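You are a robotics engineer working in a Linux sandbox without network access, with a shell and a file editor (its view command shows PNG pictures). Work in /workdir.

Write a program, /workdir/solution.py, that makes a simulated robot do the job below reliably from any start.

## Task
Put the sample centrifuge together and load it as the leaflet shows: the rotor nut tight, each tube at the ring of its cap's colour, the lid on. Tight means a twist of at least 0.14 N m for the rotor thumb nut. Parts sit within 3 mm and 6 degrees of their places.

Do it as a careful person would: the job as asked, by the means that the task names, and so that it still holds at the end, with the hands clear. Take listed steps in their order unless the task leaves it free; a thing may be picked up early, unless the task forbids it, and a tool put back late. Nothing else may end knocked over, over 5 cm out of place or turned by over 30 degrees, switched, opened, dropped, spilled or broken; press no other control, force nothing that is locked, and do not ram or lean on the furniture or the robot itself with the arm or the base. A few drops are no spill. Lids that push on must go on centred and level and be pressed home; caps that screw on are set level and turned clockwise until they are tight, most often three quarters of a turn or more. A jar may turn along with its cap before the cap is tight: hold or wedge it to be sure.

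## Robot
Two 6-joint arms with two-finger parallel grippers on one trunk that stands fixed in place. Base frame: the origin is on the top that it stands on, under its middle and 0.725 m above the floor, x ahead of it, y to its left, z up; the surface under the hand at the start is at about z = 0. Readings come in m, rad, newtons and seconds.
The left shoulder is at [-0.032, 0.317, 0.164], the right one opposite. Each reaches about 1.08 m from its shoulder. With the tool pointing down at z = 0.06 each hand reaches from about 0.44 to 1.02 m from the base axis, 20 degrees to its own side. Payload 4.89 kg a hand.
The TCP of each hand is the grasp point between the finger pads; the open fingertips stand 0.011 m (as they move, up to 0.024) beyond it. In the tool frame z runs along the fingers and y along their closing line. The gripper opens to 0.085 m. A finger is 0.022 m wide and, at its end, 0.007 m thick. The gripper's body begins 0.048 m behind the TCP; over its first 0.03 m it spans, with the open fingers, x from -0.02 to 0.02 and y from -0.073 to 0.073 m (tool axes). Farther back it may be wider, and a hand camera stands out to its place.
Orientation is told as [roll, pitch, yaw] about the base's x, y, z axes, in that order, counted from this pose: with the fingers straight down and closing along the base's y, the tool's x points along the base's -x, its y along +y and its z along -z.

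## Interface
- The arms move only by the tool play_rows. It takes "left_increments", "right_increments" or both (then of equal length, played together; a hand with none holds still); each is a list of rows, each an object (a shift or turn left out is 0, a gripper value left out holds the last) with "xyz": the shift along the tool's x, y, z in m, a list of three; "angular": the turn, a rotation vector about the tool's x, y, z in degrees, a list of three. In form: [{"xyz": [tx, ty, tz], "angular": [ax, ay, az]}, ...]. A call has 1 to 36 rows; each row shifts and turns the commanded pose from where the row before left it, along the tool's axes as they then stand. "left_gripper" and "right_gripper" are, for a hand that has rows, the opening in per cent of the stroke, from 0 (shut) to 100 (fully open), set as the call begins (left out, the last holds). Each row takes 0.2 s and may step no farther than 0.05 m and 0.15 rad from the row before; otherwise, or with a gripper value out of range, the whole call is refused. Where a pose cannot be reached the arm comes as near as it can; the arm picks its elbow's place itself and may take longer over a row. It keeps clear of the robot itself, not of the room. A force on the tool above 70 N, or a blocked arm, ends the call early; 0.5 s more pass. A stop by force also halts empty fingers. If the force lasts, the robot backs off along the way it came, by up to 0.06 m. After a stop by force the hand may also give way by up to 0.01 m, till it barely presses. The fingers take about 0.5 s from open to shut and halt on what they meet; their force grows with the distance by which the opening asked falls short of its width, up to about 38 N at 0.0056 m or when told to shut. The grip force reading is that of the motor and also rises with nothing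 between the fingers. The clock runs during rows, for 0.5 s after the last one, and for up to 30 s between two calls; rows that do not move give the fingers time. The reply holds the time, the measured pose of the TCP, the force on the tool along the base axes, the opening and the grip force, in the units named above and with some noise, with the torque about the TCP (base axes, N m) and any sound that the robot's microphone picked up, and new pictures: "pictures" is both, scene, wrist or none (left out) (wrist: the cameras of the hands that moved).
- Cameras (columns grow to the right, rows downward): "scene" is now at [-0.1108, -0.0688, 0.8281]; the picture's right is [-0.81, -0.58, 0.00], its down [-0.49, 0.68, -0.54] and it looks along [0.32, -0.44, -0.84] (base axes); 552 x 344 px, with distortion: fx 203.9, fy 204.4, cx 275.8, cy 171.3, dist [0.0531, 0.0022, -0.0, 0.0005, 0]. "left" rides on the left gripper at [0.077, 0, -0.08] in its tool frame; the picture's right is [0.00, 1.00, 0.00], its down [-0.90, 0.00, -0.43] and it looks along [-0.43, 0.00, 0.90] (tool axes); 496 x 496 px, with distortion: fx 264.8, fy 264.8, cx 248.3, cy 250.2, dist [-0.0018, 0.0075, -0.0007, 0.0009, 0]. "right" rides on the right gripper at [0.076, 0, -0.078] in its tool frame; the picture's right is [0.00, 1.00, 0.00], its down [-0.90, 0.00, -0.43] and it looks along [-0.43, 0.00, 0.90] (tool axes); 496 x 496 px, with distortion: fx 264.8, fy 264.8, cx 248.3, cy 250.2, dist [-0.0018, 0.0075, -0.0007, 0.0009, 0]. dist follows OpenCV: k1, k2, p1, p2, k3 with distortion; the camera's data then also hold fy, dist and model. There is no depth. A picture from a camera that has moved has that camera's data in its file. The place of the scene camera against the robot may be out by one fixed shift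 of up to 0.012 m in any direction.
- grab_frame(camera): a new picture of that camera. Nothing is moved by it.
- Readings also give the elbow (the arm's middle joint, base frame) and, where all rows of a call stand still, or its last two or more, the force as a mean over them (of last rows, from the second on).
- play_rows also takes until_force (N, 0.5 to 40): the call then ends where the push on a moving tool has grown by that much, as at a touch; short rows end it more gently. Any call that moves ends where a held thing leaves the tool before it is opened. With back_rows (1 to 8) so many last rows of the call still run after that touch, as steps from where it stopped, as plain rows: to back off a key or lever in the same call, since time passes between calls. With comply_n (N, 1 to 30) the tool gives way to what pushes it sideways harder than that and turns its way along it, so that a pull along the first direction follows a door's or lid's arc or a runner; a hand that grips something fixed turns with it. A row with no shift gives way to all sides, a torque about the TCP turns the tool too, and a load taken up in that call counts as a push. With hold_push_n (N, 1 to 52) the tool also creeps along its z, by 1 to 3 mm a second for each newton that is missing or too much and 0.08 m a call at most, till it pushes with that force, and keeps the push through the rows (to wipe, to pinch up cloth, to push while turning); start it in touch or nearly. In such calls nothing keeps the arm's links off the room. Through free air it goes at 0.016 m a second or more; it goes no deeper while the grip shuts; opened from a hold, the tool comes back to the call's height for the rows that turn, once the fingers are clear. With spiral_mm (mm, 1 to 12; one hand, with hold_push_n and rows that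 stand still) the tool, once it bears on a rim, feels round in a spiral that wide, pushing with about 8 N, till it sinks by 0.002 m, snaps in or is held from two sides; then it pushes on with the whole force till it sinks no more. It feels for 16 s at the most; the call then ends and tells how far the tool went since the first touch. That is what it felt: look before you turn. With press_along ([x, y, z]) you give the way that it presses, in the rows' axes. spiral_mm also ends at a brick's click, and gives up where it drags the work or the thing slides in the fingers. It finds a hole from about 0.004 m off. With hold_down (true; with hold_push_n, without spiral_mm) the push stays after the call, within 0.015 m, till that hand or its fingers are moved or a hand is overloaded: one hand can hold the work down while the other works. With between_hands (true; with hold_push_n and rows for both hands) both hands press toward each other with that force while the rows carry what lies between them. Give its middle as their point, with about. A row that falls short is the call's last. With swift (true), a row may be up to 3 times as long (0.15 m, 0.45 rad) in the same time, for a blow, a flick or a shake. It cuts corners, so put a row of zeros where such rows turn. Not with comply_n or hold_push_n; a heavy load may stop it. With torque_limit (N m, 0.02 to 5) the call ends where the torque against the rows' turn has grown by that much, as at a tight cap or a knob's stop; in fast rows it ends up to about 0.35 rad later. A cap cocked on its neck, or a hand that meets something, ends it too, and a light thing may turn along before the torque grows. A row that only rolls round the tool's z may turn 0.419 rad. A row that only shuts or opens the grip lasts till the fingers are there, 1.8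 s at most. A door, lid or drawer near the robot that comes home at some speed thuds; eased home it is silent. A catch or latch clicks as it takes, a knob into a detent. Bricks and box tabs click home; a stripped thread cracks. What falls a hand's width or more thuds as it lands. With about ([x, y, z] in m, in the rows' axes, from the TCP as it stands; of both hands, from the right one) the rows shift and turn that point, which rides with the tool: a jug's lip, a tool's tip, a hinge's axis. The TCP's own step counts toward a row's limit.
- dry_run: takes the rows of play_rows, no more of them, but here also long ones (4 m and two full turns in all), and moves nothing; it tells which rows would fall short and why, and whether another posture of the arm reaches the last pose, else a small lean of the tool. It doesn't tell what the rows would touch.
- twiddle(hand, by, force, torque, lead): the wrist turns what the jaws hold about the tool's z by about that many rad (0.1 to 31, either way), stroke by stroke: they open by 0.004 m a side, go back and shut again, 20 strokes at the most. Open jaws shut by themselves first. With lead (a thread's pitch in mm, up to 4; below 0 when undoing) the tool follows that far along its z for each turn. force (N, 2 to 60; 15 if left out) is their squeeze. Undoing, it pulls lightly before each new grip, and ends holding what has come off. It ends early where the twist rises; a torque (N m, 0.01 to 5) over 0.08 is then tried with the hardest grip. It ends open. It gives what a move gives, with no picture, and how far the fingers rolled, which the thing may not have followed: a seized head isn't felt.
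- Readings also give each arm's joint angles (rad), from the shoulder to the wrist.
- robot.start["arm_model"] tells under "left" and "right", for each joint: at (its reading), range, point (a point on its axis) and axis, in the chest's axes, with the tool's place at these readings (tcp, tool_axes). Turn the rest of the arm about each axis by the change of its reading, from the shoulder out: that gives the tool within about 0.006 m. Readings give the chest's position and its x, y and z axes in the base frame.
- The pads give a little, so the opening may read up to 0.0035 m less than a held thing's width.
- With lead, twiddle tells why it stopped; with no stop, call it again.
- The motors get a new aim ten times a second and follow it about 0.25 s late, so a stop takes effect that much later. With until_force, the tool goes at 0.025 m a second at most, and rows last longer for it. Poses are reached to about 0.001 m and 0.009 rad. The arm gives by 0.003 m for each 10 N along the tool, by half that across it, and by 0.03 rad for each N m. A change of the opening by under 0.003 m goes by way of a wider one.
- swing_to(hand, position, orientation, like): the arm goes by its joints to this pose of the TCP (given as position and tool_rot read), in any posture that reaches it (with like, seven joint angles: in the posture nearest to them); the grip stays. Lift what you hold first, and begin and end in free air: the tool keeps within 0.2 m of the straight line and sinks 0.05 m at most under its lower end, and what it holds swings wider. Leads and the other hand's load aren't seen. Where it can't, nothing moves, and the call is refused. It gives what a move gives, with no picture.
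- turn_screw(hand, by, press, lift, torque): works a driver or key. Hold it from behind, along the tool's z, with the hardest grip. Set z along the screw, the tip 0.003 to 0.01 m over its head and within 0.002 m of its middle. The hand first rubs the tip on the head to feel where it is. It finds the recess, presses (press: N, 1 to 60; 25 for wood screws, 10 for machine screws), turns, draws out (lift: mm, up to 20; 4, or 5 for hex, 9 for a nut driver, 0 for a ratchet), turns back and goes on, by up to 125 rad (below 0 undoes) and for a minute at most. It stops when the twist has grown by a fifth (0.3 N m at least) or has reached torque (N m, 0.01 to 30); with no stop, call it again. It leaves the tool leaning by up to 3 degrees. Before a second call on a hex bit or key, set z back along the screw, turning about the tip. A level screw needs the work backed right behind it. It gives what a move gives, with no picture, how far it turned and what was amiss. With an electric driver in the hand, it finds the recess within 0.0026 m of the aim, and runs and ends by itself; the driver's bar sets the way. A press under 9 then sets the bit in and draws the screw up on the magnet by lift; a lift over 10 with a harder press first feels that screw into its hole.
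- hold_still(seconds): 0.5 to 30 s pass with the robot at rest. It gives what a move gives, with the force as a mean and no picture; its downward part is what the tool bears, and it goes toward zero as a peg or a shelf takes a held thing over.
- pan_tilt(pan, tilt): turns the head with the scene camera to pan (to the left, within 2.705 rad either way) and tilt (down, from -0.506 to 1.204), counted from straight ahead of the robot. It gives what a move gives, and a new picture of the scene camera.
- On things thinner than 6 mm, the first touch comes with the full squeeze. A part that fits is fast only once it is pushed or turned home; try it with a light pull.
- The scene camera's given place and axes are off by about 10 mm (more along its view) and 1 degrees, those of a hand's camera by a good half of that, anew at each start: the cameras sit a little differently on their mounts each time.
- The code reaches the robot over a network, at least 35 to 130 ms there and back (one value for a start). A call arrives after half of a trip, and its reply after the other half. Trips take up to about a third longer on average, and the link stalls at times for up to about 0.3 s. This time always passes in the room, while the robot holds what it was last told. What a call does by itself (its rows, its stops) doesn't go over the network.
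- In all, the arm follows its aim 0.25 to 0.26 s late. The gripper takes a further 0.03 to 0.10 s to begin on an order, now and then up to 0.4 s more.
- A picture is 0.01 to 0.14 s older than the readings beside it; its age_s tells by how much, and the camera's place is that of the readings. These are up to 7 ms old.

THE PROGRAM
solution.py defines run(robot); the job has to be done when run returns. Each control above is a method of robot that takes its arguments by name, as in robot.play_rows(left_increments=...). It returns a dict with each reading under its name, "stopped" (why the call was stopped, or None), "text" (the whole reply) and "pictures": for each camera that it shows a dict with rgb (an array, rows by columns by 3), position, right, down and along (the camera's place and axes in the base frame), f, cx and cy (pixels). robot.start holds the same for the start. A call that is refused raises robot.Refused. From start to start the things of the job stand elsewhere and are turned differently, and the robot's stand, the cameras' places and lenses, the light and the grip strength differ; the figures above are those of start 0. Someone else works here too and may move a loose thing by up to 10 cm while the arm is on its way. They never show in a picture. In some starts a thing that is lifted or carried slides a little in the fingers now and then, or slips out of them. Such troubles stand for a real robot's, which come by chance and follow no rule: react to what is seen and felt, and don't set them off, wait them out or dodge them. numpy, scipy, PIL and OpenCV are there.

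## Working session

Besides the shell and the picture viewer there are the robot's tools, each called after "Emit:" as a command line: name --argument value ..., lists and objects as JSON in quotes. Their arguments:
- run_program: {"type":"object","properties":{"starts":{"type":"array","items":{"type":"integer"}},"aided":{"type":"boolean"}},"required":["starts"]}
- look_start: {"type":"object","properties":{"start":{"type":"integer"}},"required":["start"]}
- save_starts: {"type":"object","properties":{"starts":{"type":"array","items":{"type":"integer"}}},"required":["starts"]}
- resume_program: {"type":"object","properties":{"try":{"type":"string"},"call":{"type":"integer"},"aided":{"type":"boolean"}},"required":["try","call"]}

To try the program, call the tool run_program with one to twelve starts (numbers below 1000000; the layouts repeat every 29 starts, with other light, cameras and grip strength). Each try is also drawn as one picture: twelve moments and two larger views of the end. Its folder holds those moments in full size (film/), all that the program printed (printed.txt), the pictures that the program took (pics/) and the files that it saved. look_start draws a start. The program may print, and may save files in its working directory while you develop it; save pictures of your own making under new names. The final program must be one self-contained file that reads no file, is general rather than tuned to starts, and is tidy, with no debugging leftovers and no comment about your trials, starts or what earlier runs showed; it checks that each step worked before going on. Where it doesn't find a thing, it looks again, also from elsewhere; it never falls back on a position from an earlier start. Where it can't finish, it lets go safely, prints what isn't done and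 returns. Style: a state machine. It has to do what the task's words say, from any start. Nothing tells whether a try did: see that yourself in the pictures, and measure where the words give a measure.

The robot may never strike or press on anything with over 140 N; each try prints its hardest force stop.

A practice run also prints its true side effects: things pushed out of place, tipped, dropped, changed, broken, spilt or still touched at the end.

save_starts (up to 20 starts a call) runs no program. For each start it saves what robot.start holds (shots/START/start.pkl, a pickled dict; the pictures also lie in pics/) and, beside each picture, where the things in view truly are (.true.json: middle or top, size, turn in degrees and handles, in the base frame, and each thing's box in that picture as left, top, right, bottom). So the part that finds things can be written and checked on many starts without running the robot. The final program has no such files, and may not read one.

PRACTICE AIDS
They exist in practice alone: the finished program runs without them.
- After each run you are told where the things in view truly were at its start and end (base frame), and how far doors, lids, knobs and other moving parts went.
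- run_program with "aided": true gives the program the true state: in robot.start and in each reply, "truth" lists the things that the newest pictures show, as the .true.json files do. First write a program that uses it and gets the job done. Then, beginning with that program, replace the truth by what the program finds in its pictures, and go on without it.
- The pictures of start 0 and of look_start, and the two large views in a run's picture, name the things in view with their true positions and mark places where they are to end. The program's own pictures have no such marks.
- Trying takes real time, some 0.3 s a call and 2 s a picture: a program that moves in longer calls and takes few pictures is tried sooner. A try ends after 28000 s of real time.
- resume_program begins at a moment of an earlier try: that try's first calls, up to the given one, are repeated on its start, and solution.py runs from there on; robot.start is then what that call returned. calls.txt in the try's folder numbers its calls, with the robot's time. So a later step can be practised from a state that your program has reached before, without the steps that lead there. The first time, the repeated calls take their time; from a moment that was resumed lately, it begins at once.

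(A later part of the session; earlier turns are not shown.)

```bash
cd /workdir; cat src/cb_fit.py src/cc_find.py
```

```text
# ---------------------------------------------------------------- measuring by edges

PAD_EDGES = np.array([[(0.0107, 0.0450, 0.0081), (0.0107, 0.0485, 0.0081)],
                      [(0.0080, 0.0425, 0.0105), (-0.005, 0.0425, 0.0105)],
                      [(-0.0107, 0.04265, 0.003), (-0.0107, 0.04265, -0.022)]])     # of an open finger, tool frame


class Fit(NamedTuple):
    place: Place
    mount: np.ndarray
    match: float        # share of the outline in view that lies on edges of the pictures
    shown: float        # share of the outline that is in view


def nearest_edges(view, camera, points, tangents, reach):
    """For points of an outline: the edge pixel across each, the normal there, and whether that edge is clear."""
    pixels = view.project(points, camera)
    along = view.project(points + 1e-4 * tangents, camera) - pixels
    normals = along[:, ::-1] * (-1, 1) / (np.linalg.norm(along, axis=1, keepdims=True) + 1e-9)
    steps = np.arange(-reach - 1.5, reach + 1.6, 0.25)
    across = (pixels[:, None] + steps[:, None] * normals[:, None]).astype(np.float32)
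    colours = cv2.remap(view.tones, across[..., 0], across[..., 1], cv2.INTER_LINEAR)
    slopes, steps = np.linalg.norm(colours[:, 8:] - colours[:, :-8], axis=2), steps[4:-4]
    before, here, after = slopes[:, :-4], slopes[:, 2:-2], slopes[:, 4:]
    crests = np.where((here >= before) & (here >= after), here * (1 - 0.6 * (steps[2:-2] / reach) ** 2), 0)
    best = (np.arange(len(points)), crests.argmax(axis=1))
    bend = np.minimum(before[best] - 2 * here[best] + after[best], -1e-9)
    offsets = steps[2:-2][best[1]] + np.clip(0.25 * (before[best] - after[best]) / bend, -0.25, 0.25)
    return pixels + offsets[:, None] * normals, normals, crests[best] > 0.03


def support(view, kind, place, changes):
    """For each of many changes of a place, how well the picture's edges run along the part's outline."""
    points, tangents = outline(kind, (view.eye - place.origin) @ place.axes)
    if not len(points):
        return np.zeros(len(changes))
    turns, pivot = Rotation.from_rotvec(changes[:, 3:]).inv().as_matrix(), kind.hold * UP
    pixels, ahead = (view.project(place.at((local - pivot) @ turns + pivot + changes[:, None, :3])).astype(np.float32)
                     for local in (points, points + 1e-3 * tangents))
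    angle = 2 * np.arctan2(*np.moveaxis(ahead - pixels, -1, 0))
    real, imaginary = (cv2.remap(part, pixels, None, cv2.INTER_LINEAR) for part in view.edges)
    return (real * np.cos(angle) - imaginary * np.sin(angle)).mean(axis=1)


def best_fit(view, kind, place, changes, slack):
    """The best of the fits that start from the most promising of these changes of a place."""
    fits, scores = [], support(view, kind, place, changes)
    scale = np.where(np.greater(slack, 0), slack, 1.0)
    for _ in range(5):
        change = changes[scores.argmax()]
        scores[np.abs((changes - change) / scale).max(axis=1) < 1.2] = -1
        fits.append(fit([view], kind, place.changed(change, kind.hold), slack, reaches=(3, 2, 1.5)))
    return max(fits, key=lambda each: each.match)


def pad_outline(view):
    """Points and tangents of the edges of the wide open fingers."""
    starts, ends = view.tool.at(np.vstack([PAD_EDGES, PAD_EDGES * (1, -1, 1)]).swapaxes(0, 1))
    tangents = (ends - starts) / np.linalg.norm(ends - starts, axis=1, keepdims=True)
    return np.vstack(np.linspace(starts, ends, 10)), np.tile(tangents, (10, 1))


def fit(views, kind, place, slack, mount_slack=None, reaches=(4, 2.5, 1.5), above=-1.0):
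    """Fit a part's outline, as far as it is above the given z, to pictures.

    slack tells how far the place may be off, in shifts along and turns about the part's axes.
    With mount_slack, the mount of the camera that took all the pictures is fitted too, also by the open fingers.
    """
    slack = np.concatenate([slack, np.zeros(6) if mount_slack is None else mount_slack])
    free = np.flatnonzero(slack)

    def model(values):
        change = np.zeros(12)
        change[free] = values * slack[free]
        return place.changed(change[:6], kind.hold), [view.mount + change[6:] for view in views]

    def misses(values, matches):
        guess, mounts = model(values)
        return np.concatenate([
            ((views[index].project(guess.at(points) if on_part else points, views[index].given.changed(mounts[index]))
              - pixels) * normals).sum(1) for index, on_part, points, pixels, normals in matches])

    values = np.zeros(len(free))
    for reach in reaches:
        guess, mounts = model(values)
        matches, shown = [], []
        for index, view in enumerate(views):
            camera = view.given.changed(mounts[index])
            points, tangents = outline(kind, (camera.origin - guess.origin) @ guess.axes)
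            if not len(points):
                return Fit(guess, mounts[0], 0.0, 0.0)
            high = guess.at(points)[:, 2] > above
            pixels, normals, found = nearest_edges(view, camera, guess.at(points), tangents @ guess.axes.T, reach)
            seen = view.free(view.project(guess.at(points), camera))
            found &= seen & high
            matches.append((index, True, points[found], pixels[found], normals[found]))
            shown.extend(seen[high])
            if mount_slack is not None:
                points, tangents = pad_outline(view)
                pixels, normals, found = nearest_edges(view, camera, points, tangents, reach)
                matches.append((index, False, points[found], pixels[found], normals[found]))
        for _ in range(4 if len(free) else 0):
            miss = misses(values, matches)
            slopes = np.column_stack([misses(values + step, matches) - miss for step in 1e-3 * np.eye(len(free))]) / 1e-3
            weights = 1 / ((reach / 4) ** 2 + miss ** 2)
            values = values - np.linalg.solve(slopes.T * weights @ slopes + np.eye(len(free)),
                                              slopes.T * weights @ miss + values)
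    guess, mounts = model(values)
    on_edge = np.abs(misses(values, [match for match in matches if match[1]])) < 0.7
    return Fit(guess, mounts[0], on_edge.sum() / max(sum(shown), 1), float(np.mean(shown)))


# ---------------------------------------------------------------- finding the parts

@dataclass(eq=False)
class Thing:
    """A part on the bench."""
    kind: Kind
    place: Place
    score: float
    colour: str = ""

    @property
    def xy(self):
        return self.place.at(self.kind.height / 2 * UP)[:2]

    @property
    def lying(self):
        return self.place.axes[2, 2] < 0.5

    @property
    def sure(self):
        return self.score > (0.4 if self.kind.radius > 0.05 else 0.85)

    def cylinders(self):
        """Upright cylinders (x, y, radius, top) that hold it."""
        kind, z = self.kind, self.place.origin[2]
        if kind is BASE:
            corners = self.place.at(circle(0.1, 0.05, 4))
            return [(*self.xy, kind.radius, kind.height), (*self.xy, 0.06, 0.163),
                    *((x, y, 0.036, top) for x, y, top in corners)]
        if kind in (ROTOR, LID):
            return [(*self.xy, kind.radius, z + kind.floor), (*self.xy, kind.width / 2, z + kind.height)]
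        if self.lying:
            axis = self.place.at(np.outer(np.linspace(0.005, kind.height - 0.005, 6), UP))
            return [(x, y, kind.radius, 2 * kind.radius) for x, y, _ in axis]
        return [(*self.xy, kind.radius, z + kind.height)]


def chroma(rgb):
    """Hue angle and saturation."""
    red, green, blue = np.moveaxis(rgb, -1, 0)
    return np.arctan2(0.866 * (green - blue), red - (green + blue) / 2), 1 - rgb.min(-1) / (rgb.max(-1) + 0.02)


def tinted(rgb, colour, least=0.3):
    hue, saturation = chroma(rgb)
    middle, spread = HUES[colour]
    return (np.abs(wrap(hue - middle)) < spread) & (saturation > least)


def band(view, middle, inner, outer, count=24):
    """Colours on a level annulus, by radius and angle."""
    return view.colours(middle + np.linspace(inner, outer, 3)[:, None, None] * circle(1.0, 0.0, count))[0]


def edge_field(view, xs, ys, z):
    """The doubled direction of the edges in a level plane, of length near 1 where they are clear."""
    pixels = view.project(grid(xs, ys, z)).astype(np.float32)
    tones = cv2.remap(view.tones, pixels, None, cv2.INTER_LINEAR)
    return doubled_edges(tones, 0.144 * (xs[1] - xs[0])) * view.free(pixels)


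def roundness(field, radius, spread):
    """At each cell, how well the edges follow a circle round it. Lengths are in cells."""
    reach = math.ceil(radius + 2 * spread)
    x, y = np.mgrid[-reach:reach + 1, -reach:reach + 1]
    ring = np.exp(-0.5 * ((np.hypot(x, y) - radius) / spread) ** 2)
    angle = 2 * np.arctan2(x, y)
    return sum(cv2.filter2D(part, -1, (ring * wave(angle) / ring.sum()).astype(np.float32),
                            borderType=cv2.BORDER_CONSTANT) for part, wave in zip(field, (np.cos, np.sin)))


def brightness(colours):
    return float(np.median(colours.mean(-1))) + 0.01


def rotor_pattern(view, origin):
    """The yaw of the slot, which lies across the red rings, and how well the rings' colours fit it."""
    yaws = np.radians(np.arange(0, 180, 3))
    rims = ring_middles()[:, None] + circle(0.015, 0.0, 12)
    points = np.array([Place.upright(origin, origin[2], yaw).at(rims) for yaw in yaws])
    colours = view.colours(points.reshape(len(yaws), -1, 3))[0].reshape(len(yaws), 3, -1, 3)
    red, yellow, blue = (tinted(colours, colour).mean(2) for colour in COLOURS)
    shares = (red[:, 0] + np.maximum(yellow[:, 1] + blue[:, 2], blue[:, 1] + yellow[:, 2])) / 3
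    weights = np.maximum(shares - 0.7 * shares.max(), 0)
    return float(np.angle(weights @ np.exp(2j * yaws)) / 2), float(shares.max())


def cap_colour(colours):
    """How clearly these colours are those of a tube's cap, from 0 to 1, and of which."""
    share, colour = max((tinted(colours, colour, 0.25).mean(), colour) for colour in COLOURS)
    return ramp(share, 0.5, 0.9), colour


def unpainted(*parts):
    """1 if these colours may be those of bare steel, which mirrors grey and the walls' blue."""
    return ramp(max(tinted(part, colour).mean() for part in parts for colour in ("red", "yellow", "green")), 0.5, 0.2)


def likeness(view, kind, place):
    """How well the colours fit this kind of part, from 0 to 1, and a tube's colour."""
    origin, top = place.origin, place.at(kind.height * UP)
    if place.axes[2, 2] < 0.5:
        colours = view.colours(place.at(grid([0.0], np.linspace(-0.005, 0.005, 5), 0.0)
                                        + np.linspace(-0.004, 0.004, 5)[:, None, None] * UP + kind.hold * UP))[0]
        return cap_colour(colours) if kind is TUBE else (unpainted(colours), "")
    if kind is ROTOR:
        return ramp(rotor_pattern(view, origin)[1], 0.15, 0.4), ""
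    if kind is TUBE:
        return cap_colour(band(view, top, 0.001, 0.007))
    if kind in (WASHER, NUT):
        hole, face = band(view, top, 0.0, 0.002), band(view, top, 0.0075, 0.013)
        level = brightness(face)
        pierced = np.linalg.norm(hole.mean((0, 1)) - face.mean((0, 1))) / level
        uneven = np.linalg.norm(face[0].mean(0) - face[-1].mean(0)) / level
        glare = 0.7 * ramp(level / brightness(band(view, top, 0.021, 0.026)), 1.1, 1.3) * (kind is WASHER)
        paint = ramp(tinted(face, "green" if kind is NUT else "yellow", 0.2).mean(), 0.5, 0.9)
        return max(paint, glare) * ramp(pierced - uneven, 0.0, 0.2), ""
    if kind is BUCKET:
        inside, rim, beside = (band(view, top, *radii) for radii in ((0.002, 0.0075), (0.011, 0.013), (0.017, 0.021)))
        hollow = ramp(max(brightness(rim), brightness(beside)) / brightness(inside), 0.95, 1.3)
        in_rack = ramp(brightness(beside), 1.15, 1.4) * ramp(brightness(rim) / brightness(beside), 1.1, 1.0)
        grey_inside, grey_rim = (ramp(np.median(chroma(part)[1]), 0.45, 0.25) for part in (inside, rim))
        plain = unpainted(inside, rim) * max(grey_inside, 0.8 * grey_rim, 0.6)
        return hollow * plain * (1 - 0.5 * in_rack) * ramp(brightness(beside), 0.15, 0.4), ""
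    dark, wide = band(view, top, 0.007, 0.011), band(view, origin + 0.06 * UP, 0.035, 0.055)
    warmth = float(np.median((wide[..., 0] - wide[..., 2]) / (wide.mean(-1) + 0.01)))
    tone = ramp(warmth, -0.03, 0.03) if kind is BASE else ramp(warmth, 0.06, 0.0)
    return tone * ramp(brightness(wide) / brightness(dark), 1.1, 1.5), ""


def window(middle, reach, step):
    """x and y of a square grid round a point, as far as it lies over the bench."""
    span = np.arange(-reach, reach + step, step)
    xs = middle[0] + span
    return xs[(xs > BENCH[0]) & (xs < BENCH[1])], middle[1] + span


def peaks(scores, spacing, least):
    """The cells where the scores peak, best first."""
    cells = np.argwhere((scores == maximum_filter(scores, int(spacing) | 1)) & (scores > least))
    return cells[np.argsort(-scores[tuple(cells.T)])]


def find(view, kind, middle=None, reach=0.42, z=None):
    """Upright parts of one kind that a picture seems to show, within reach of the middle, best first."""
    z = kind.stands if z is None else z
    middle = view.ground((248, 220), z) if middle is None else middle
    step = 0.0025 if kind.radius > 0.05 else 0.0014 if reach > 0.2 else 0.001
    xs, ys = window(middle, reach + kind.radius + 0.004, step)
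    if len(xs) < 3:
        return []
    fields = {height: edge_field(view, xs, ys, z + height) for height in {mark[1] for mark in kind.marks}}
    scores = sum(share * roundness(fields[height], radius / step, 0.8) for radius, height, share in kind.marks)
    things = []
    for i, j in peaks(scores, kind.radius / step, 0.22)[:80]:
        place = Place.upright((xs[i], ys[j]), z)
        if apart(place.origin, middle) <= reach and np.linalg.norm(place.origin - view.eye) < 0.62:
            like, colour = likeness(view, kind, place)
            if like * scores[i, j] > 0.2:
                yaw = rotor_pattern(view, place.origin)[0] if kind is ROTOR else 0.0
                things.append(Thing(kind, Place.upright(place.origin, z, yaw), like * float(scores[i, j]), colour))
    return sorted(things, key=lambda thing: -thing.score)


def likeness_of_profile(field, kind, yaw, step):
    """At each cell, how well the edges follow a part that lies there: its profile, and streaks that end with it."""
    place, reach = lying_place(kind, (0, 0), yaw), math.ceil((0.5 * kind.height + 0.03) / step)
    points, tangents = outline(kind, (UP - place.origin) @ place.axes)
    groups = [(1.0, points * (1, 1.08, 1), tangents)]
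    for weight, low, high in ((0.6, 0.005, kind.height - 0.005), (-0.25, -0.02, -0.005),
                              (-0.25, kind.height + 0.005, kind.height + 0.02)):
        streaks = np.mgrid[0:1, -0.01:0.01:15j, low:high:40j].reshape(3, -1).T
        groups.append((weight, streaks, np.tile(UP, (len(streaks), 1))))
    kernel = np.zeros((2 * reach + 1, 2 * reach + 1), np.complex64)
    for weight, points, tangents in groups:
        cells, along = np.rint(place.at(points)[:, :2] / step).astype(int) + reach, tangents @ place.axes.T
        np.add.at(kernel, tuple(cells.T), weight * np.exp(2j * np.arctan2(-along[:, 1], along[:, 0])) / len(cells))
    return sum(cv2.filter2D(part, -1, cv2.GaussianBlur(wave, (0, 0), 0.8), borderType=cv2.BORDER_CONSTANT)
               for part, wave in zip(field, (kernel.real, kernel.imag)))


def find_lying(view, kind, middle=None, reach=0.33, clearance=None):
    """Parts of one kind that a picture seems to show fallen over, within reach of the middle, best first.

    clearance tells where the bench was bare before.
    """
    middle, step = view.eye if middle is None else middle, 0.0014
    xs, ys = window(middle, reach + kind.height / 2, step)
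    if not kind.lies or len(xs) < 3:
        return []
    field = edge_field(view, xs, ys, kind.radius)
    yaws = np.radians(np.arange(0, 360, 7.5))
    scores = np.array([likeness_of_profile(field, kind, yaw, step) for yaw in yaws])
    best = scores.max(axis=0)
    if clearance:
        best *= np.clip(2 * cv2.blur(np.float32(clearance(grid(xs, ys, 0.0)) > 0), (15, 15)), 0.5, 1)
    things = []
    for i, j in peaks(best, 15, 0.25):
        if len(things) < 6 and apart((xs[i], ys[j]), middle) <= reach:
            place = lying_place(kind, (xs[i], ys[j]), yaws[scores[:, i, j].argmax()])
            like, colour = max(likeness(view, kind, each) for each in (place, reversed_place(kind, place)))
            if like > 0.5:
                seen = remeasured(view, Thing(kind, place, like, colour))
                score = like * float(best[i, j]) * ramp(seen.match, 0.1, 0.7) * (seen.shown > 0.7)
                things.append(Thing(kind, seen.place, score, colour))
    return sorted((thing for thing in things if thing.score > 0.25), key=lambda thing: -thing.score)


def remeasured(view, thing):
    """The best fit of a thing within a few millimetres of its supposed place; of a lying one, either way round."""
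    kind, steps = thing.kind, np.linspace(-0.005, 0.005, 11)
    if thing.lying:
        places = thing.place, reversed_place(kind, thing.place)
        spans, slack = (0, steps, 1.6 * steps, 25 * steps, 0, 0), (0, 0.002, 0.002, 0.06, 0, 0)
    else:
        places = [thing.place]
        spans, slack = (steps, steps, 0, 0, 0, 0), (0.002, 0.002, 0, 0, 0, 0.05 * (kind is ROTOR))
    fits = []
    for place in places:
        seen = best_fit(view, kind, place, np.stack(np.meshgrid(*spans), axis=-1).reshape(-1, 6), slack)
        like, colour = likeness(view, kind, seen.place) if kind is TUBE else (1.0, "")
        fits.append(seen._replace(place=at_rest(kind, seen.place),
                                  match=seen.match * (like > 0 and colour == thing.colour)))
    return max(fits, key=lambda each: each.match)


def fuse(sightings, kind):
    """Weigh what several pictures show of one kind: each that has the place in view counts for or against."""
    seeds = sorted((thing for _, things in sightings for thing in things), key=lambda thing: -thing.score)

    def same(one, other):
        near = 0.025 if kind.radius > 0.05 else 0.01 if one.lying else 0.005
        return apart(one.xy, other.xy) < near and one.lying == other.lying

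    fused = []
    for seed in seeds[:150]:
        if any(same(seed, thing) for thing in fused):
            continue
        top, votes, spots = seed.place.at(kind.marks[0][1] * UP), [], []
        for view, things in sightings:
            alike = [thing for thing in things if same(thing, seed) and thing.colour == seed.colour]
            trust = ramp(np.linalg.norm(top - view.eye), 0.7, 0.35)
            if alike:
                votes.append((trust * (alike[0].score - 0.25), (top - view.eye)[:2] / (top - view.eye)[2]))
                spots.append((alike[0].xy, trust * alike[0].score + 1e-6))
            elif view.shows(top + circle(kind.radius, 0.0, 8)):
                votes.append((-0.3 * trust, None))
        score, slants = 0.0, []
        for vote, slant in sorted(votes, key=lambda item: -item[0]):
            repeated = slant is not None and any(np.linalg.norm(slant - other) < 0.3 for other in slants)
            score += 0.2 * vote if repeated else vote
            slants += [] if slant is None else [slant]
        shift = np.average([spot for spot, _ in spots], axis=0, weights=[weight for _, weight in spots]) - seed.xy
        fused.append(Thing(kind, seed.place._replace(origin=seed.place.origin + point(shift, 0)), score, seed.colour))
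    kept = []
    for thing in sorted(fused, key=lambda thing: -thing.score):
        if thing.score > 0 and all(apart(thing.xy, other.xy) > 1.8 * kind.radius for other in kept):
            kept.append(thing)
    return kept


def mount_from(views, rotor):
    """The camera's mount that makes its pictures of the rotor agree, or None if they do not."""
    seen = []
    for view in views:
        things = [thing for lift in (-0.014, -0.005, 0.005, 0.014)
                  for thing in find(view, ROTOR, rotor.origin, 0.13, rotor.origin[2] + lift)]
        if things:
            guess = max(things, key=lambda thing: thing.score).place
            alone = fit([view], ROTOR, guess, (0.005, 0.005, 0.01, 0.02, 0.02, 0.05), reaches=(6, 4, 2.5, 1.5))
            if alone.match > 0.6:
                seen.append((view, alone.place))
    if len(seen) < 4:
        return None
    first = seen[0][1]
    start, rings = Place.upright(first.origin, rotor.origin[2], first.yaw), ring_middles()
    pixels = [view.project(place.at(rings if abs(wrap(place.yaw - first.yaw)) < 1.57 else rings * (-1, -1, 1)))
              for view, place in seen]
    mount_slack = np.array([0.006, 0.006, 0.01, 0.012, 0.012, 0.012])

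    def misses(values):
        points = start.changed(np.array([*values[6:9], 0, 0, values[9]])).at(rings)
        off = [view.project(points, view.given.changed(values[:6])) - known for (view, _), known in zip(seen, pixels)]
        return np.concatenate([np.ravel(off) / 0.3, values[:6] / mount_slack, [values[8] / 0.001]])

    values = least_squares(misses, np.zeros(10), x_scale=0.01).x
    trial = [View(view.picture, view.given, values[:6], view.tool, view.opening) for view, _ in seen]
    joint = fit(trial, ROTOR, start.changed(np.array([*values[6:9], 0, 0, values[9]])),
                (0.002, 0.002, 0.001, 0, 0, 0.02), mount_slack)
    return joint.mount if joint.match > 0.7 else None


def in_hand(view, kind, held):
    """How a held part sits: as it was taken, unless a slid place fits the picture much better."""
    frame = Place(*view.tool)
    was = held.carried_by(frame)
    if kind is ROTOR:
        tight, loose = (0.002, 0.002, 0.002, 0.03, 0.03, 0.05), (0.003, 0.003, 0.003, 0.08, 0.08, 0.08)
    else:
        tight, loose = (0.0005, 0.0007, 0.0005, 0.005, 0.015, 0), (0.0015, 0.0007, 0.0015, 0.01, 0.05, 0)
    best = fit([view], kind, was, tight, reaches=(3, 2, 1.5))
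    if best.match < 0.8:
        closing = frame.axes[:, 1] @ was.axes
        outs, ups, tilts = np.mgrid[-0.009:0.0091:0.001, -0.012:0.0161:0.001, -0.4:0.41:0.04].reshape(3, -1, 1)
        changes = np.hstack([outs * np.cross(closing, UP) + ups * UP, tilts * closing])
        slid = best_fit(view, kind, was, changes, loose)
        if slid.match > max(best.match + 0.15, 0.5):
            best = slid
    return best._replace(place=best.place.within(frame))


def is_home(views, kind, seat, colour):
    """Whether the pictures show a part on this seat, and a tube with a cap of this colour."""
    seen = fit(views, kind, seat, (0.0015, 0.0015, 0, 0, 0, 0), above=ROTOR_TOP * (kind is not LID))
    if kind in (WASHER, NUT, TUBE):
        like, tint = max(likeness(view, kind, seen.place) for view in views)
        if like < 0.3 or tint != colour:
            return False
    return seen.match > 0.45 and apart(seen.place.origin, seat.origin) < 0.0025
```

```bash
cd /workdir; cat src/d_room.py
```

```text
# ---------------------------------------------------------------- the room and the moves through it

class Trouble(Exception):
    """A step did not work out."""


class NoWay(Trouble):
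    """A move was not begun, as no safe way was found for it."""


class Room:
    """What the arms must keep clear of."""
    POLE = np.vstack([chain((0, 0, 0), (0, 0, 0.18), 0.05, 5), chain((0, 0, 0.2), (-0.05, 0, 0.9), 0.035, 14)])

    def __init__(self):
        self.wall = -0.5            # y of the wall at the bench's right end
        self.back = 0.62            # x of the wall behind the bench; leaflets lean on it
        self.clutter = 0.16         # what is not mapped stays below this
        self.base = None
        self.things = []
        self.nooks = []             # points known to lie in front of the leaflets
        self.holes = []             # the rack's holes that tubes were taken from

    def add(self, thing):
        self.things.append(thing)
        if thing.sure:
            self.nooks.append(thing.xy + (thing.kind.radius + 0.015, 0))

    def vacant(self, xy, but=None):
        """Whether no mapped thing is at this point."""
        return all(apart(xy, thing.xy) > 0.8 * thing.kind.radius for thing in self.things if thing is not but)

    def remove(self, thing):
        if thing in self.things:
            self.things.remove(thing)

    def wall_gap(self, balls):
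        x, y, z, radius = balls.T
        foot = np.full(len(balls), self.back - 0.235)
        for nook in self.nooks:
            if nook[0] > self.back - 0.235:
                foot = np.where(np.abs(y - nook[1]) < 0.11, np.maximum(foot, nook[0]), foot)
        leaflets = np.maximum((foot - x) * 0.81 + z * 0.59, z - 0.27)
        return float((np.minimum(np.minimum(y - self.wall, self.back + 0.02 - x), leaflets) - radius).min())

    def thing_gap(self, balls, skip=()):
        things = [thing for thing in (self.base, *self.things) if thing and thing not in skip]
        if not things or not len(balls):
            return 1.0
        x, y, radius, top = np.array([row for thing in things for row in thing.cylinders()]).T
        side = np.hypot(balls[:, :1] - x, balls[:, 1:2] - y) - radius
        above = balls[:, 2:3] - top
        gaps = np.where((side > 0) & (above > 0), np.hypot(side, above), np.maximum(side, above))
        return float((gaps - balls[:, 3:]).min())


def shortest_path(start, goal, stations, leg):
    """A* search from start to goal by way of the stations; leg gives the poses between two, or None."""
    def distance(a, b):
        return np.linalg.norm(a.p - b.p) + 0.03 * abs(wrap(a.yaw - b.yaw)) + 0.03

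    nodes, paths, queue = [start, goal, *stations], {}, [(0.0, 0.0, 0, 0)]
    for _ in range(600):
        while queue and queue[0][2] in paths:
            heapq.heappop(queue)
        if not queue:
            break
        _, cost, index, parent = heapq.heappop(queue)
        poses = leg(nodes[parent], nodes[index]) if index else []
        if poses is None:
            continue
        paths[index] = paths.get(parent, []) + poses
        if index == 1:
            return paths[index]
        for other, node in enumerate(nodes):
            if other not in paths:
                total = cost + distance(nodes[index], node)
                heapq.heappush(queue, (total + 1.5 * distance(node, goal), total, other, index))
    return None


class Rig:
    """The robot with its newest readings, its commanded poses and safe moves."""
    SAFE = 0.008        # the least gap that a planned pose may leave

    def __init__(self, robot, room):
        self.robot, self.room = robot, room
        self.readings = dict(robot.start)
        self.arms = {hand: Arm(hand, robot.start["arm_model"][hand]) for hand in HANDS}
        self.aim = {hand: self.frame(hand) for hand in HANDS}
        self.lenses = {hand: camera_of(robot.start["pictures"][hand]).within(self.frame(hand)) for hand in HANDS}
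        self.mounts = {hand: np.zeros(6) for hand in HANDS}
        self.loads = {hand: NO_BALLS for hand in HANDS}
        self.rests = {hand: self.rest_poses(self.arms[hand]) for hand in HANDS}
        self.stops = {hand: min(0.26, self.housing_angle(hand) - 0.02) for hand in HANDS}

    @staticmethod
    def other(hand):
        return HANDS[hand == "left"]

    @staticmethod
    def rest_poses(arm):
        """Poses high over the bench, to wait in or to pass through, each with its balls."""
        rests = []
        for angle, radius, z in itertools.product(np.radians(np.arange(-150, 151, 15)),
                                                  (0.3, 0.42, 0.55), (0.36, 0.5, 0.62)):
            pose = Pose(point(arm.foot + radius * heading(angle), z), angle)
            body = arm.body(pose)
            if body and pose.p[0] > (-0.2 if abs(pose.p[1]) > 0.25 else 0.0):
                rests.append((pose, body.balls))
        return rests

    # readings

    def frame(self, hand):
        turn = Rotation.from_euler("xyz", self.readings[f"{hand}_tool_rot"]).as_matrix()
        return Place(np.array(self.readings[f"{hand}_position"], float), turn @ Pose(UP).axes)

    def pose(self, hand):
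        _, pitch, yaw = self.readings[f"{hand}_tool_rot"]
        return Pose(np.array(self.readings[f"{hand}_position"], float), yaw, pitch)

    def width(self, hand):
        return self.readings[f"{hand}_width"]

    def force(self, hand):
        return np.array(self.readings[f"{hand}_force"], float)

    def housing_angle(self, hand):
        """How far the shoulder housing points from straight ahead toward the other arm."""
        return math.pi / 2 + self.arms[hand].side * self.readings[f"{hand}_joint angles"][0]

    def balls(self, hand):
        """The balls of an arm as it stands, with its load."""
        arm, pose = self.arms[hand], self.pose(hand)
        body = arm.body(pose, self.width(hand))
        return np.vstack([arm.column, body.balls if body else placed(arm.HAND, pose),
                          placed(self.loads[hand], pose)])

    def view_of(self, hand, reply):
        """A hand's picture. Its camera's place is reckoned from the tool's, which reads more exactly."""
        tool = self.frame(hand)
        return View(reply["pictures"][hand], self.lenses[hand].carried_by(tool), self.mounts[hand], tool,
                    self.width(hand), hand, self.screens(hand, self.pose(hand)))

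    def screens(self, hand, pose):
        """Balls for those parts of the robot that may hide the bench from a hand in this pose."""
        arm = self.arms[hand]
        body = arm.body(pose)
        return np.vstack([arm.column, self.balls(self.other(hand)), Room.POLE, *([body.shoulder] if body else [])])

    # plain moves

    def call(self, control, hand, /, **arguments):
        """Run a control; after a stop the commanded pose is the measured one."""
        reply = getattr(self.robot, control)(**arguments)
        self.readings.update(reply)
        if "out of reach" in reply["text"]:
            reply["stopped"] = reply["stopped"] or "out of reach"
        if reply["stopped"] or control != "play_rows" or {"hold_push_n", "comply_n"} & set(arguments):
            self.aim[hand] = self.frame(hand)
        return reply

    def rows(self, hand, poses):
        """A row for the step to each pose, each with the place that it leads to."""
        places = [self.aim[hand], *(pose.frame for pose in poses)]
        steps = [place.within(before) for before, place in zip(places, places[1:])]
        return [({"xyz": step.origin.tolist(), "angular": Rotation.from_matrix(step.axes).as_rotvec(True).tolist()}, place)
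                for step, place in zip(steps, places[1:])]

    def reaches(self, hand, poses):
        """Whether the controller finds all of these poses within reach, and clear of the robot itself."""
        rows = [row for row, _ in self.rows(hand, poses[::-math.ceil(len(poses) / 36)][::-1])]
        try:
            return "would fall short" not in self.robot.dry_run(**{f"{hand}_increments": rows})["text"]
        except self.robot.Refused:
            return True

    def play(self, hand, poses, opening=None, rest=0, **options):
        """Play one row to each pose, then rest for some rows. Returns the last reply."""
        steps = self.rows(hand, poses)
        steps += [({}, steps[-1][1] if steps else self.aim[hand])] * rest
        if opening is not None:
            options[f"{hand}_gripper"] = float(np.clip(100 * opening / STROKE, 0, 100))
        pictures = options.pop("pictures", "none")
        while True:
            batch, steps = steps[:36], steps[36:]
            self.aim[hand] = batch[-1][1]
            options[f"{hand}_increments"] = [row for row, _ in batch]
            reply = self.call("play_rows", hand, pictures="none" if steps else pictures, **options)
            if reply["stopped"] or not steps:
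                return reply

    def line(self, hand, goal, step=0.03):
        """Poses along the straight line from the commanded pose to the goal."""
        position, axes = self.aim[hand]
        yaw = math.atan2(-axes[0, 1], axes[1, 1])
        start = np.array([*position, yaw, math.atan2(axes[2, 0], -axes[2, 2])])
        end = np.array([*goal.p, yaw + wrap(goal.yaw - yaw), goal.pitch])
        count = math.ceil(max(np.linalg.norm(goal.p - position) / step, np.linalg.norm((end - start)[3:]) / 0.1, 1))
        return [Pose(row[:3], *row[3:]) for row in np.linspace(start, end, count + 1)[1:]]

    def slide(self, hand, goal, step=0.03, **options):
        return self.play(hand, self.line(hand, goal, step), **options)

    def settle(self, hand, goal, spot=(0, 0, 0)):
        """Come down to the goal in stages, each making up for what a spot of the tool frame missed sideways.

        Returns how far the aim has to be shifted for that.
        """
        offset = np.zeros(3)
        for height in (0.012, 0.008, 0.004, 0.0):
            reply = self.slide(hand, goal.shifted(offset + height * UP), 0.005, until_force=6, rest=1)
            miss = (goal.p + goal.axes @ spot - self.frame(hand).at(spot)) * (1, 1, 0)
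            if reply["stopped"] or np.linalg.norm(miss) < 0.0004:
                break
            offset += np.clip(0.8 * miss, -0.003, 0.003)
        return offset

    def look(self, hand, opening=None):
        """A picture of the hand's camera, with the arm at rest."""
        return self.view_of(hand, self.play(hand, [], opening, rest=2, pictures="wrist"))

    # planned moves

    def housing_free(self, hand, body):
        """Whether the shoulder housing, which hangs as low as the bowl's lip, stays short of the centrifuge."""
        arm = self.arms[hand]
        if self.stops:
            return wrap(arm.side * bearing(body.aside) - math.pi / 2) + math.pi / 2 > self.stops[hand]
        offset = self.room.base.place.origin - arm.foot
        along, across = offset @ body.aside, arm.side * np.cross(offset, body.aside)[2]
        return (along < 0 or np.linalg.norm(offset) > 0.279
                or math.hypot(max(along - 0.194, 0), max(across - 0.018, 0)) > 0.0838 and across > 0)

    def gap(self, hand, pose, opening=STROKE, load=None, skip=(), low=False, others=None):
        """The smallest gap that this pose leaves.

        The fingers and the load may touch the things in skip; with low, they may near the bench.
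        """
        arm, room = self.arms[hand], self.room
        body = arm.body(pose, opening)
        if body is None or not self.housing_free(hand, body):
            return -1.0
        load = placed(self.loads[hand] if load is None else load, pose)
        ends, middle = np.vstack([body.fingers, load]), np.vstack([body.links, body.hand])
        balls = np.vstack([body.shoulder, middle, ends])
        high = middle if low else np.vstack([middle, ends])
        if others is None:
            others = self.arms[self.other(hand)].column
        return min(room.wall_gap(balls[:len(balls) - low * len(load)]), room.thing_gap(middle),
                   room.thing_gap(body.shoulder, [room.base]), room.thing_gap(ends, skip) + 0.008 * low,
                   float((high[:, 2] - high[:, 3]).min()) - room.clutter + 0.015,
                   arm.self_gap(body, load) - 0.008, ball_gap(balls, np.vstack([others, Room.POLE])) - 0.008)

    def route(self, hand, goal, opening, others):
        """Poses to the goal that leave a safe gap, or near a tight end a gap that grows from there on."""
        arm, start = self.arms[hand], self.pose(hand)
        ends = [(end, self.gap(hand, end, opening, others=others)) for end in (start, goal)]

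        def clear(pose, least):
            near = [gap - 0.003 + 0.15 * np.linalg.norm(pose.p - end.p) for end, gap in ends]
            return self.gap(hand, pose, opening, others=others) >= max(min(least, *near), -0.9)

        def leg(first, last, least):
            poses = arm.sweep(first, last, 0.04 if least > self.SAFE else 0.02)
            return poses if all(clear(pose, least) for pose in poses) else None

        if min(gap for _, gap in ends) < -0.9:
            return None
        tops = [[end.at_height(max(end.p[2], z)) for end in (start, goal)] for z in (0.2, 0.25, 0.3, 0.36, 0.44)]
        for least in (0.03, 0.02, self.SAFE):
            for stops in [[], *tops]:
                legs = [leg(*pair, least) for pair in zip([start, *stops], [*stops, goal])]
                if all(legs):
                    return sum(legs, [])
            if least < 0.03:
                chance = np.random.default_rng(0)
                stations = [Pose(end.p + chance.normal(0.07 * UP, 0.07), end.yaw + chance.normal(0, 0.6),
                                 end.pitch * chance.random()) for end in (start, goal) for _ in range(40)]
                stations += [*sum(tops, []), *(pose for pose, _ in self.rests[hand])]
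                path = shortest_path(start, goal, [pose for pose in stations if clear(pose, least)],
                                     functools.partial(leg, least=least))
                if path:
                    return path
        return None

    def rests_clear_of(self, hand, balls):
        """Rest poses of a hand that are clear of the room and of these balls: the roomy and near ones first."""
        here = self.pose(hand).p
        rests = [(max(0.045 - ball_gap(own, balls), 0), np.linalg.norm(pose.p - here), pose)
                 for pose, own in self.rests[hand] if self.room.wall_gap(own) > 0.02]
        for lacking, _, pose in sorted(rests, key=lambda rest: rest[:2]):
            if lacking < 0.03 and self.gap(hand, pose) > 0.02:
                yield pose

    def can_make_way(self, hand, poses, opening):
        """Whether the other arm has a rest pose that leaves room for these poses."""
        other = self.other(hand)
        return (apart(poses[0].p, self.arms[other].foot) > 0.36
                or next(self.rests_clear_of(other, self.swept(hand, poses, opening)), None) is not None)

    def swept(self, hand, poses, opening=STROKE):
        bodies = [self.arms[hand].body(pose, opening) for pose in poses]
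        return np.vstack([self.arms[hand].column] + [body.balls for body in bodies if body]
                         + [placed(self.loads[hand], pose) for pose in poses])

    def make_way(self, hand, poses, opening=STROKE):
        """Move the other arm, if it is in the way of these poses. Returns whether they are free."""
        other, needed = self.other(hand), self.swept(hand, poses, opening)
        if ball_gap(self.balls(other)[len(self.arms[other].column):], needed) > 0.035:
            return True
        return self.retire(other, self.rests_clear_of(other, np.vstack([needed, self.balls(hand)])))

    def retire(self, hand, rests):
        """Go to the first of these poses that can be reached as the other arm stands. Returns whether one could."""
        for pose in itertools.islice(rests, 8):
            path = self.route(hand, pose, self.width(hand), self.balls(self.other(hand)))
            if path and self.reaches(hand, path):
                self.follow(hand, path)
                return True
        return False

    def follow(self, hand, path, opening=None, **options):
        reply = self.play(hand, self.line(hand, path[0], 0.045) + path[1:], opening, **options)
        miss = np.linalg.norm(self.pose(hand).p - path[-1].p)
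        if miss > 0.006:
            self.aim[hand] = self.frame(hand)
        if reply["stopped"] or miss > 0.012:
            raise Trouble(f"the {hand} arm did not arrive: {reply['stopped'] or 'it fell short'}")
        return reply

    def travel(self, hand, goal, opening=None, then=(), **options):
        """Go to a pose through free air; the other arm first makes way, also for the poses that follow."""
        other = self.other(hand)
        width = self.width(hand) if opening is None else max(opening, self.width(hand))
        path = self.route(hand, goal, width, self.arms[other].column)
        if path is None:
            raise NoWay(f"no way for the {hand} arm")
        if not self.make_way(hand, [*path[::2], goal, *then], width):
            self.step_aside(hand, [goal, *then], width)
            path = self.route(hand, goal, width, self.balls(other))
            if path is None:
                raise NoWay(f"the {other} arm is in the way")
        if not self.reaches(hand, [*path, *then]):
            raise NoWay(f"the {hand} arm would fall short")
        return self.follow(hand, path, opening, **options)

    def step_aside(self, hand, poses, opening):
        """Draw this arm back so that the other one can get out of the way of these poses."""
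        if self.make_way(hand, poses, opening):
            return
        homes = [pose for pose in self.rests_clear_of(hand, self.balls(self.other(hand))) if pose.p[0] > 0.25]
        self.retire(hand, sorted(homes, key=lambda pose: self.arms[hand].side * pose.p[1]))
        if not self.make_way(hand, poses, opening):
            raise NoWay(f"the {self.other(hand)} arm cannot make way")

    def look_from(self, hand, pose, opening=None, then=()):
        reply = self.travel(hand, pose, opening, then, rest=2, pictures="wrist")
        return self.view_of(hand, reply)
```

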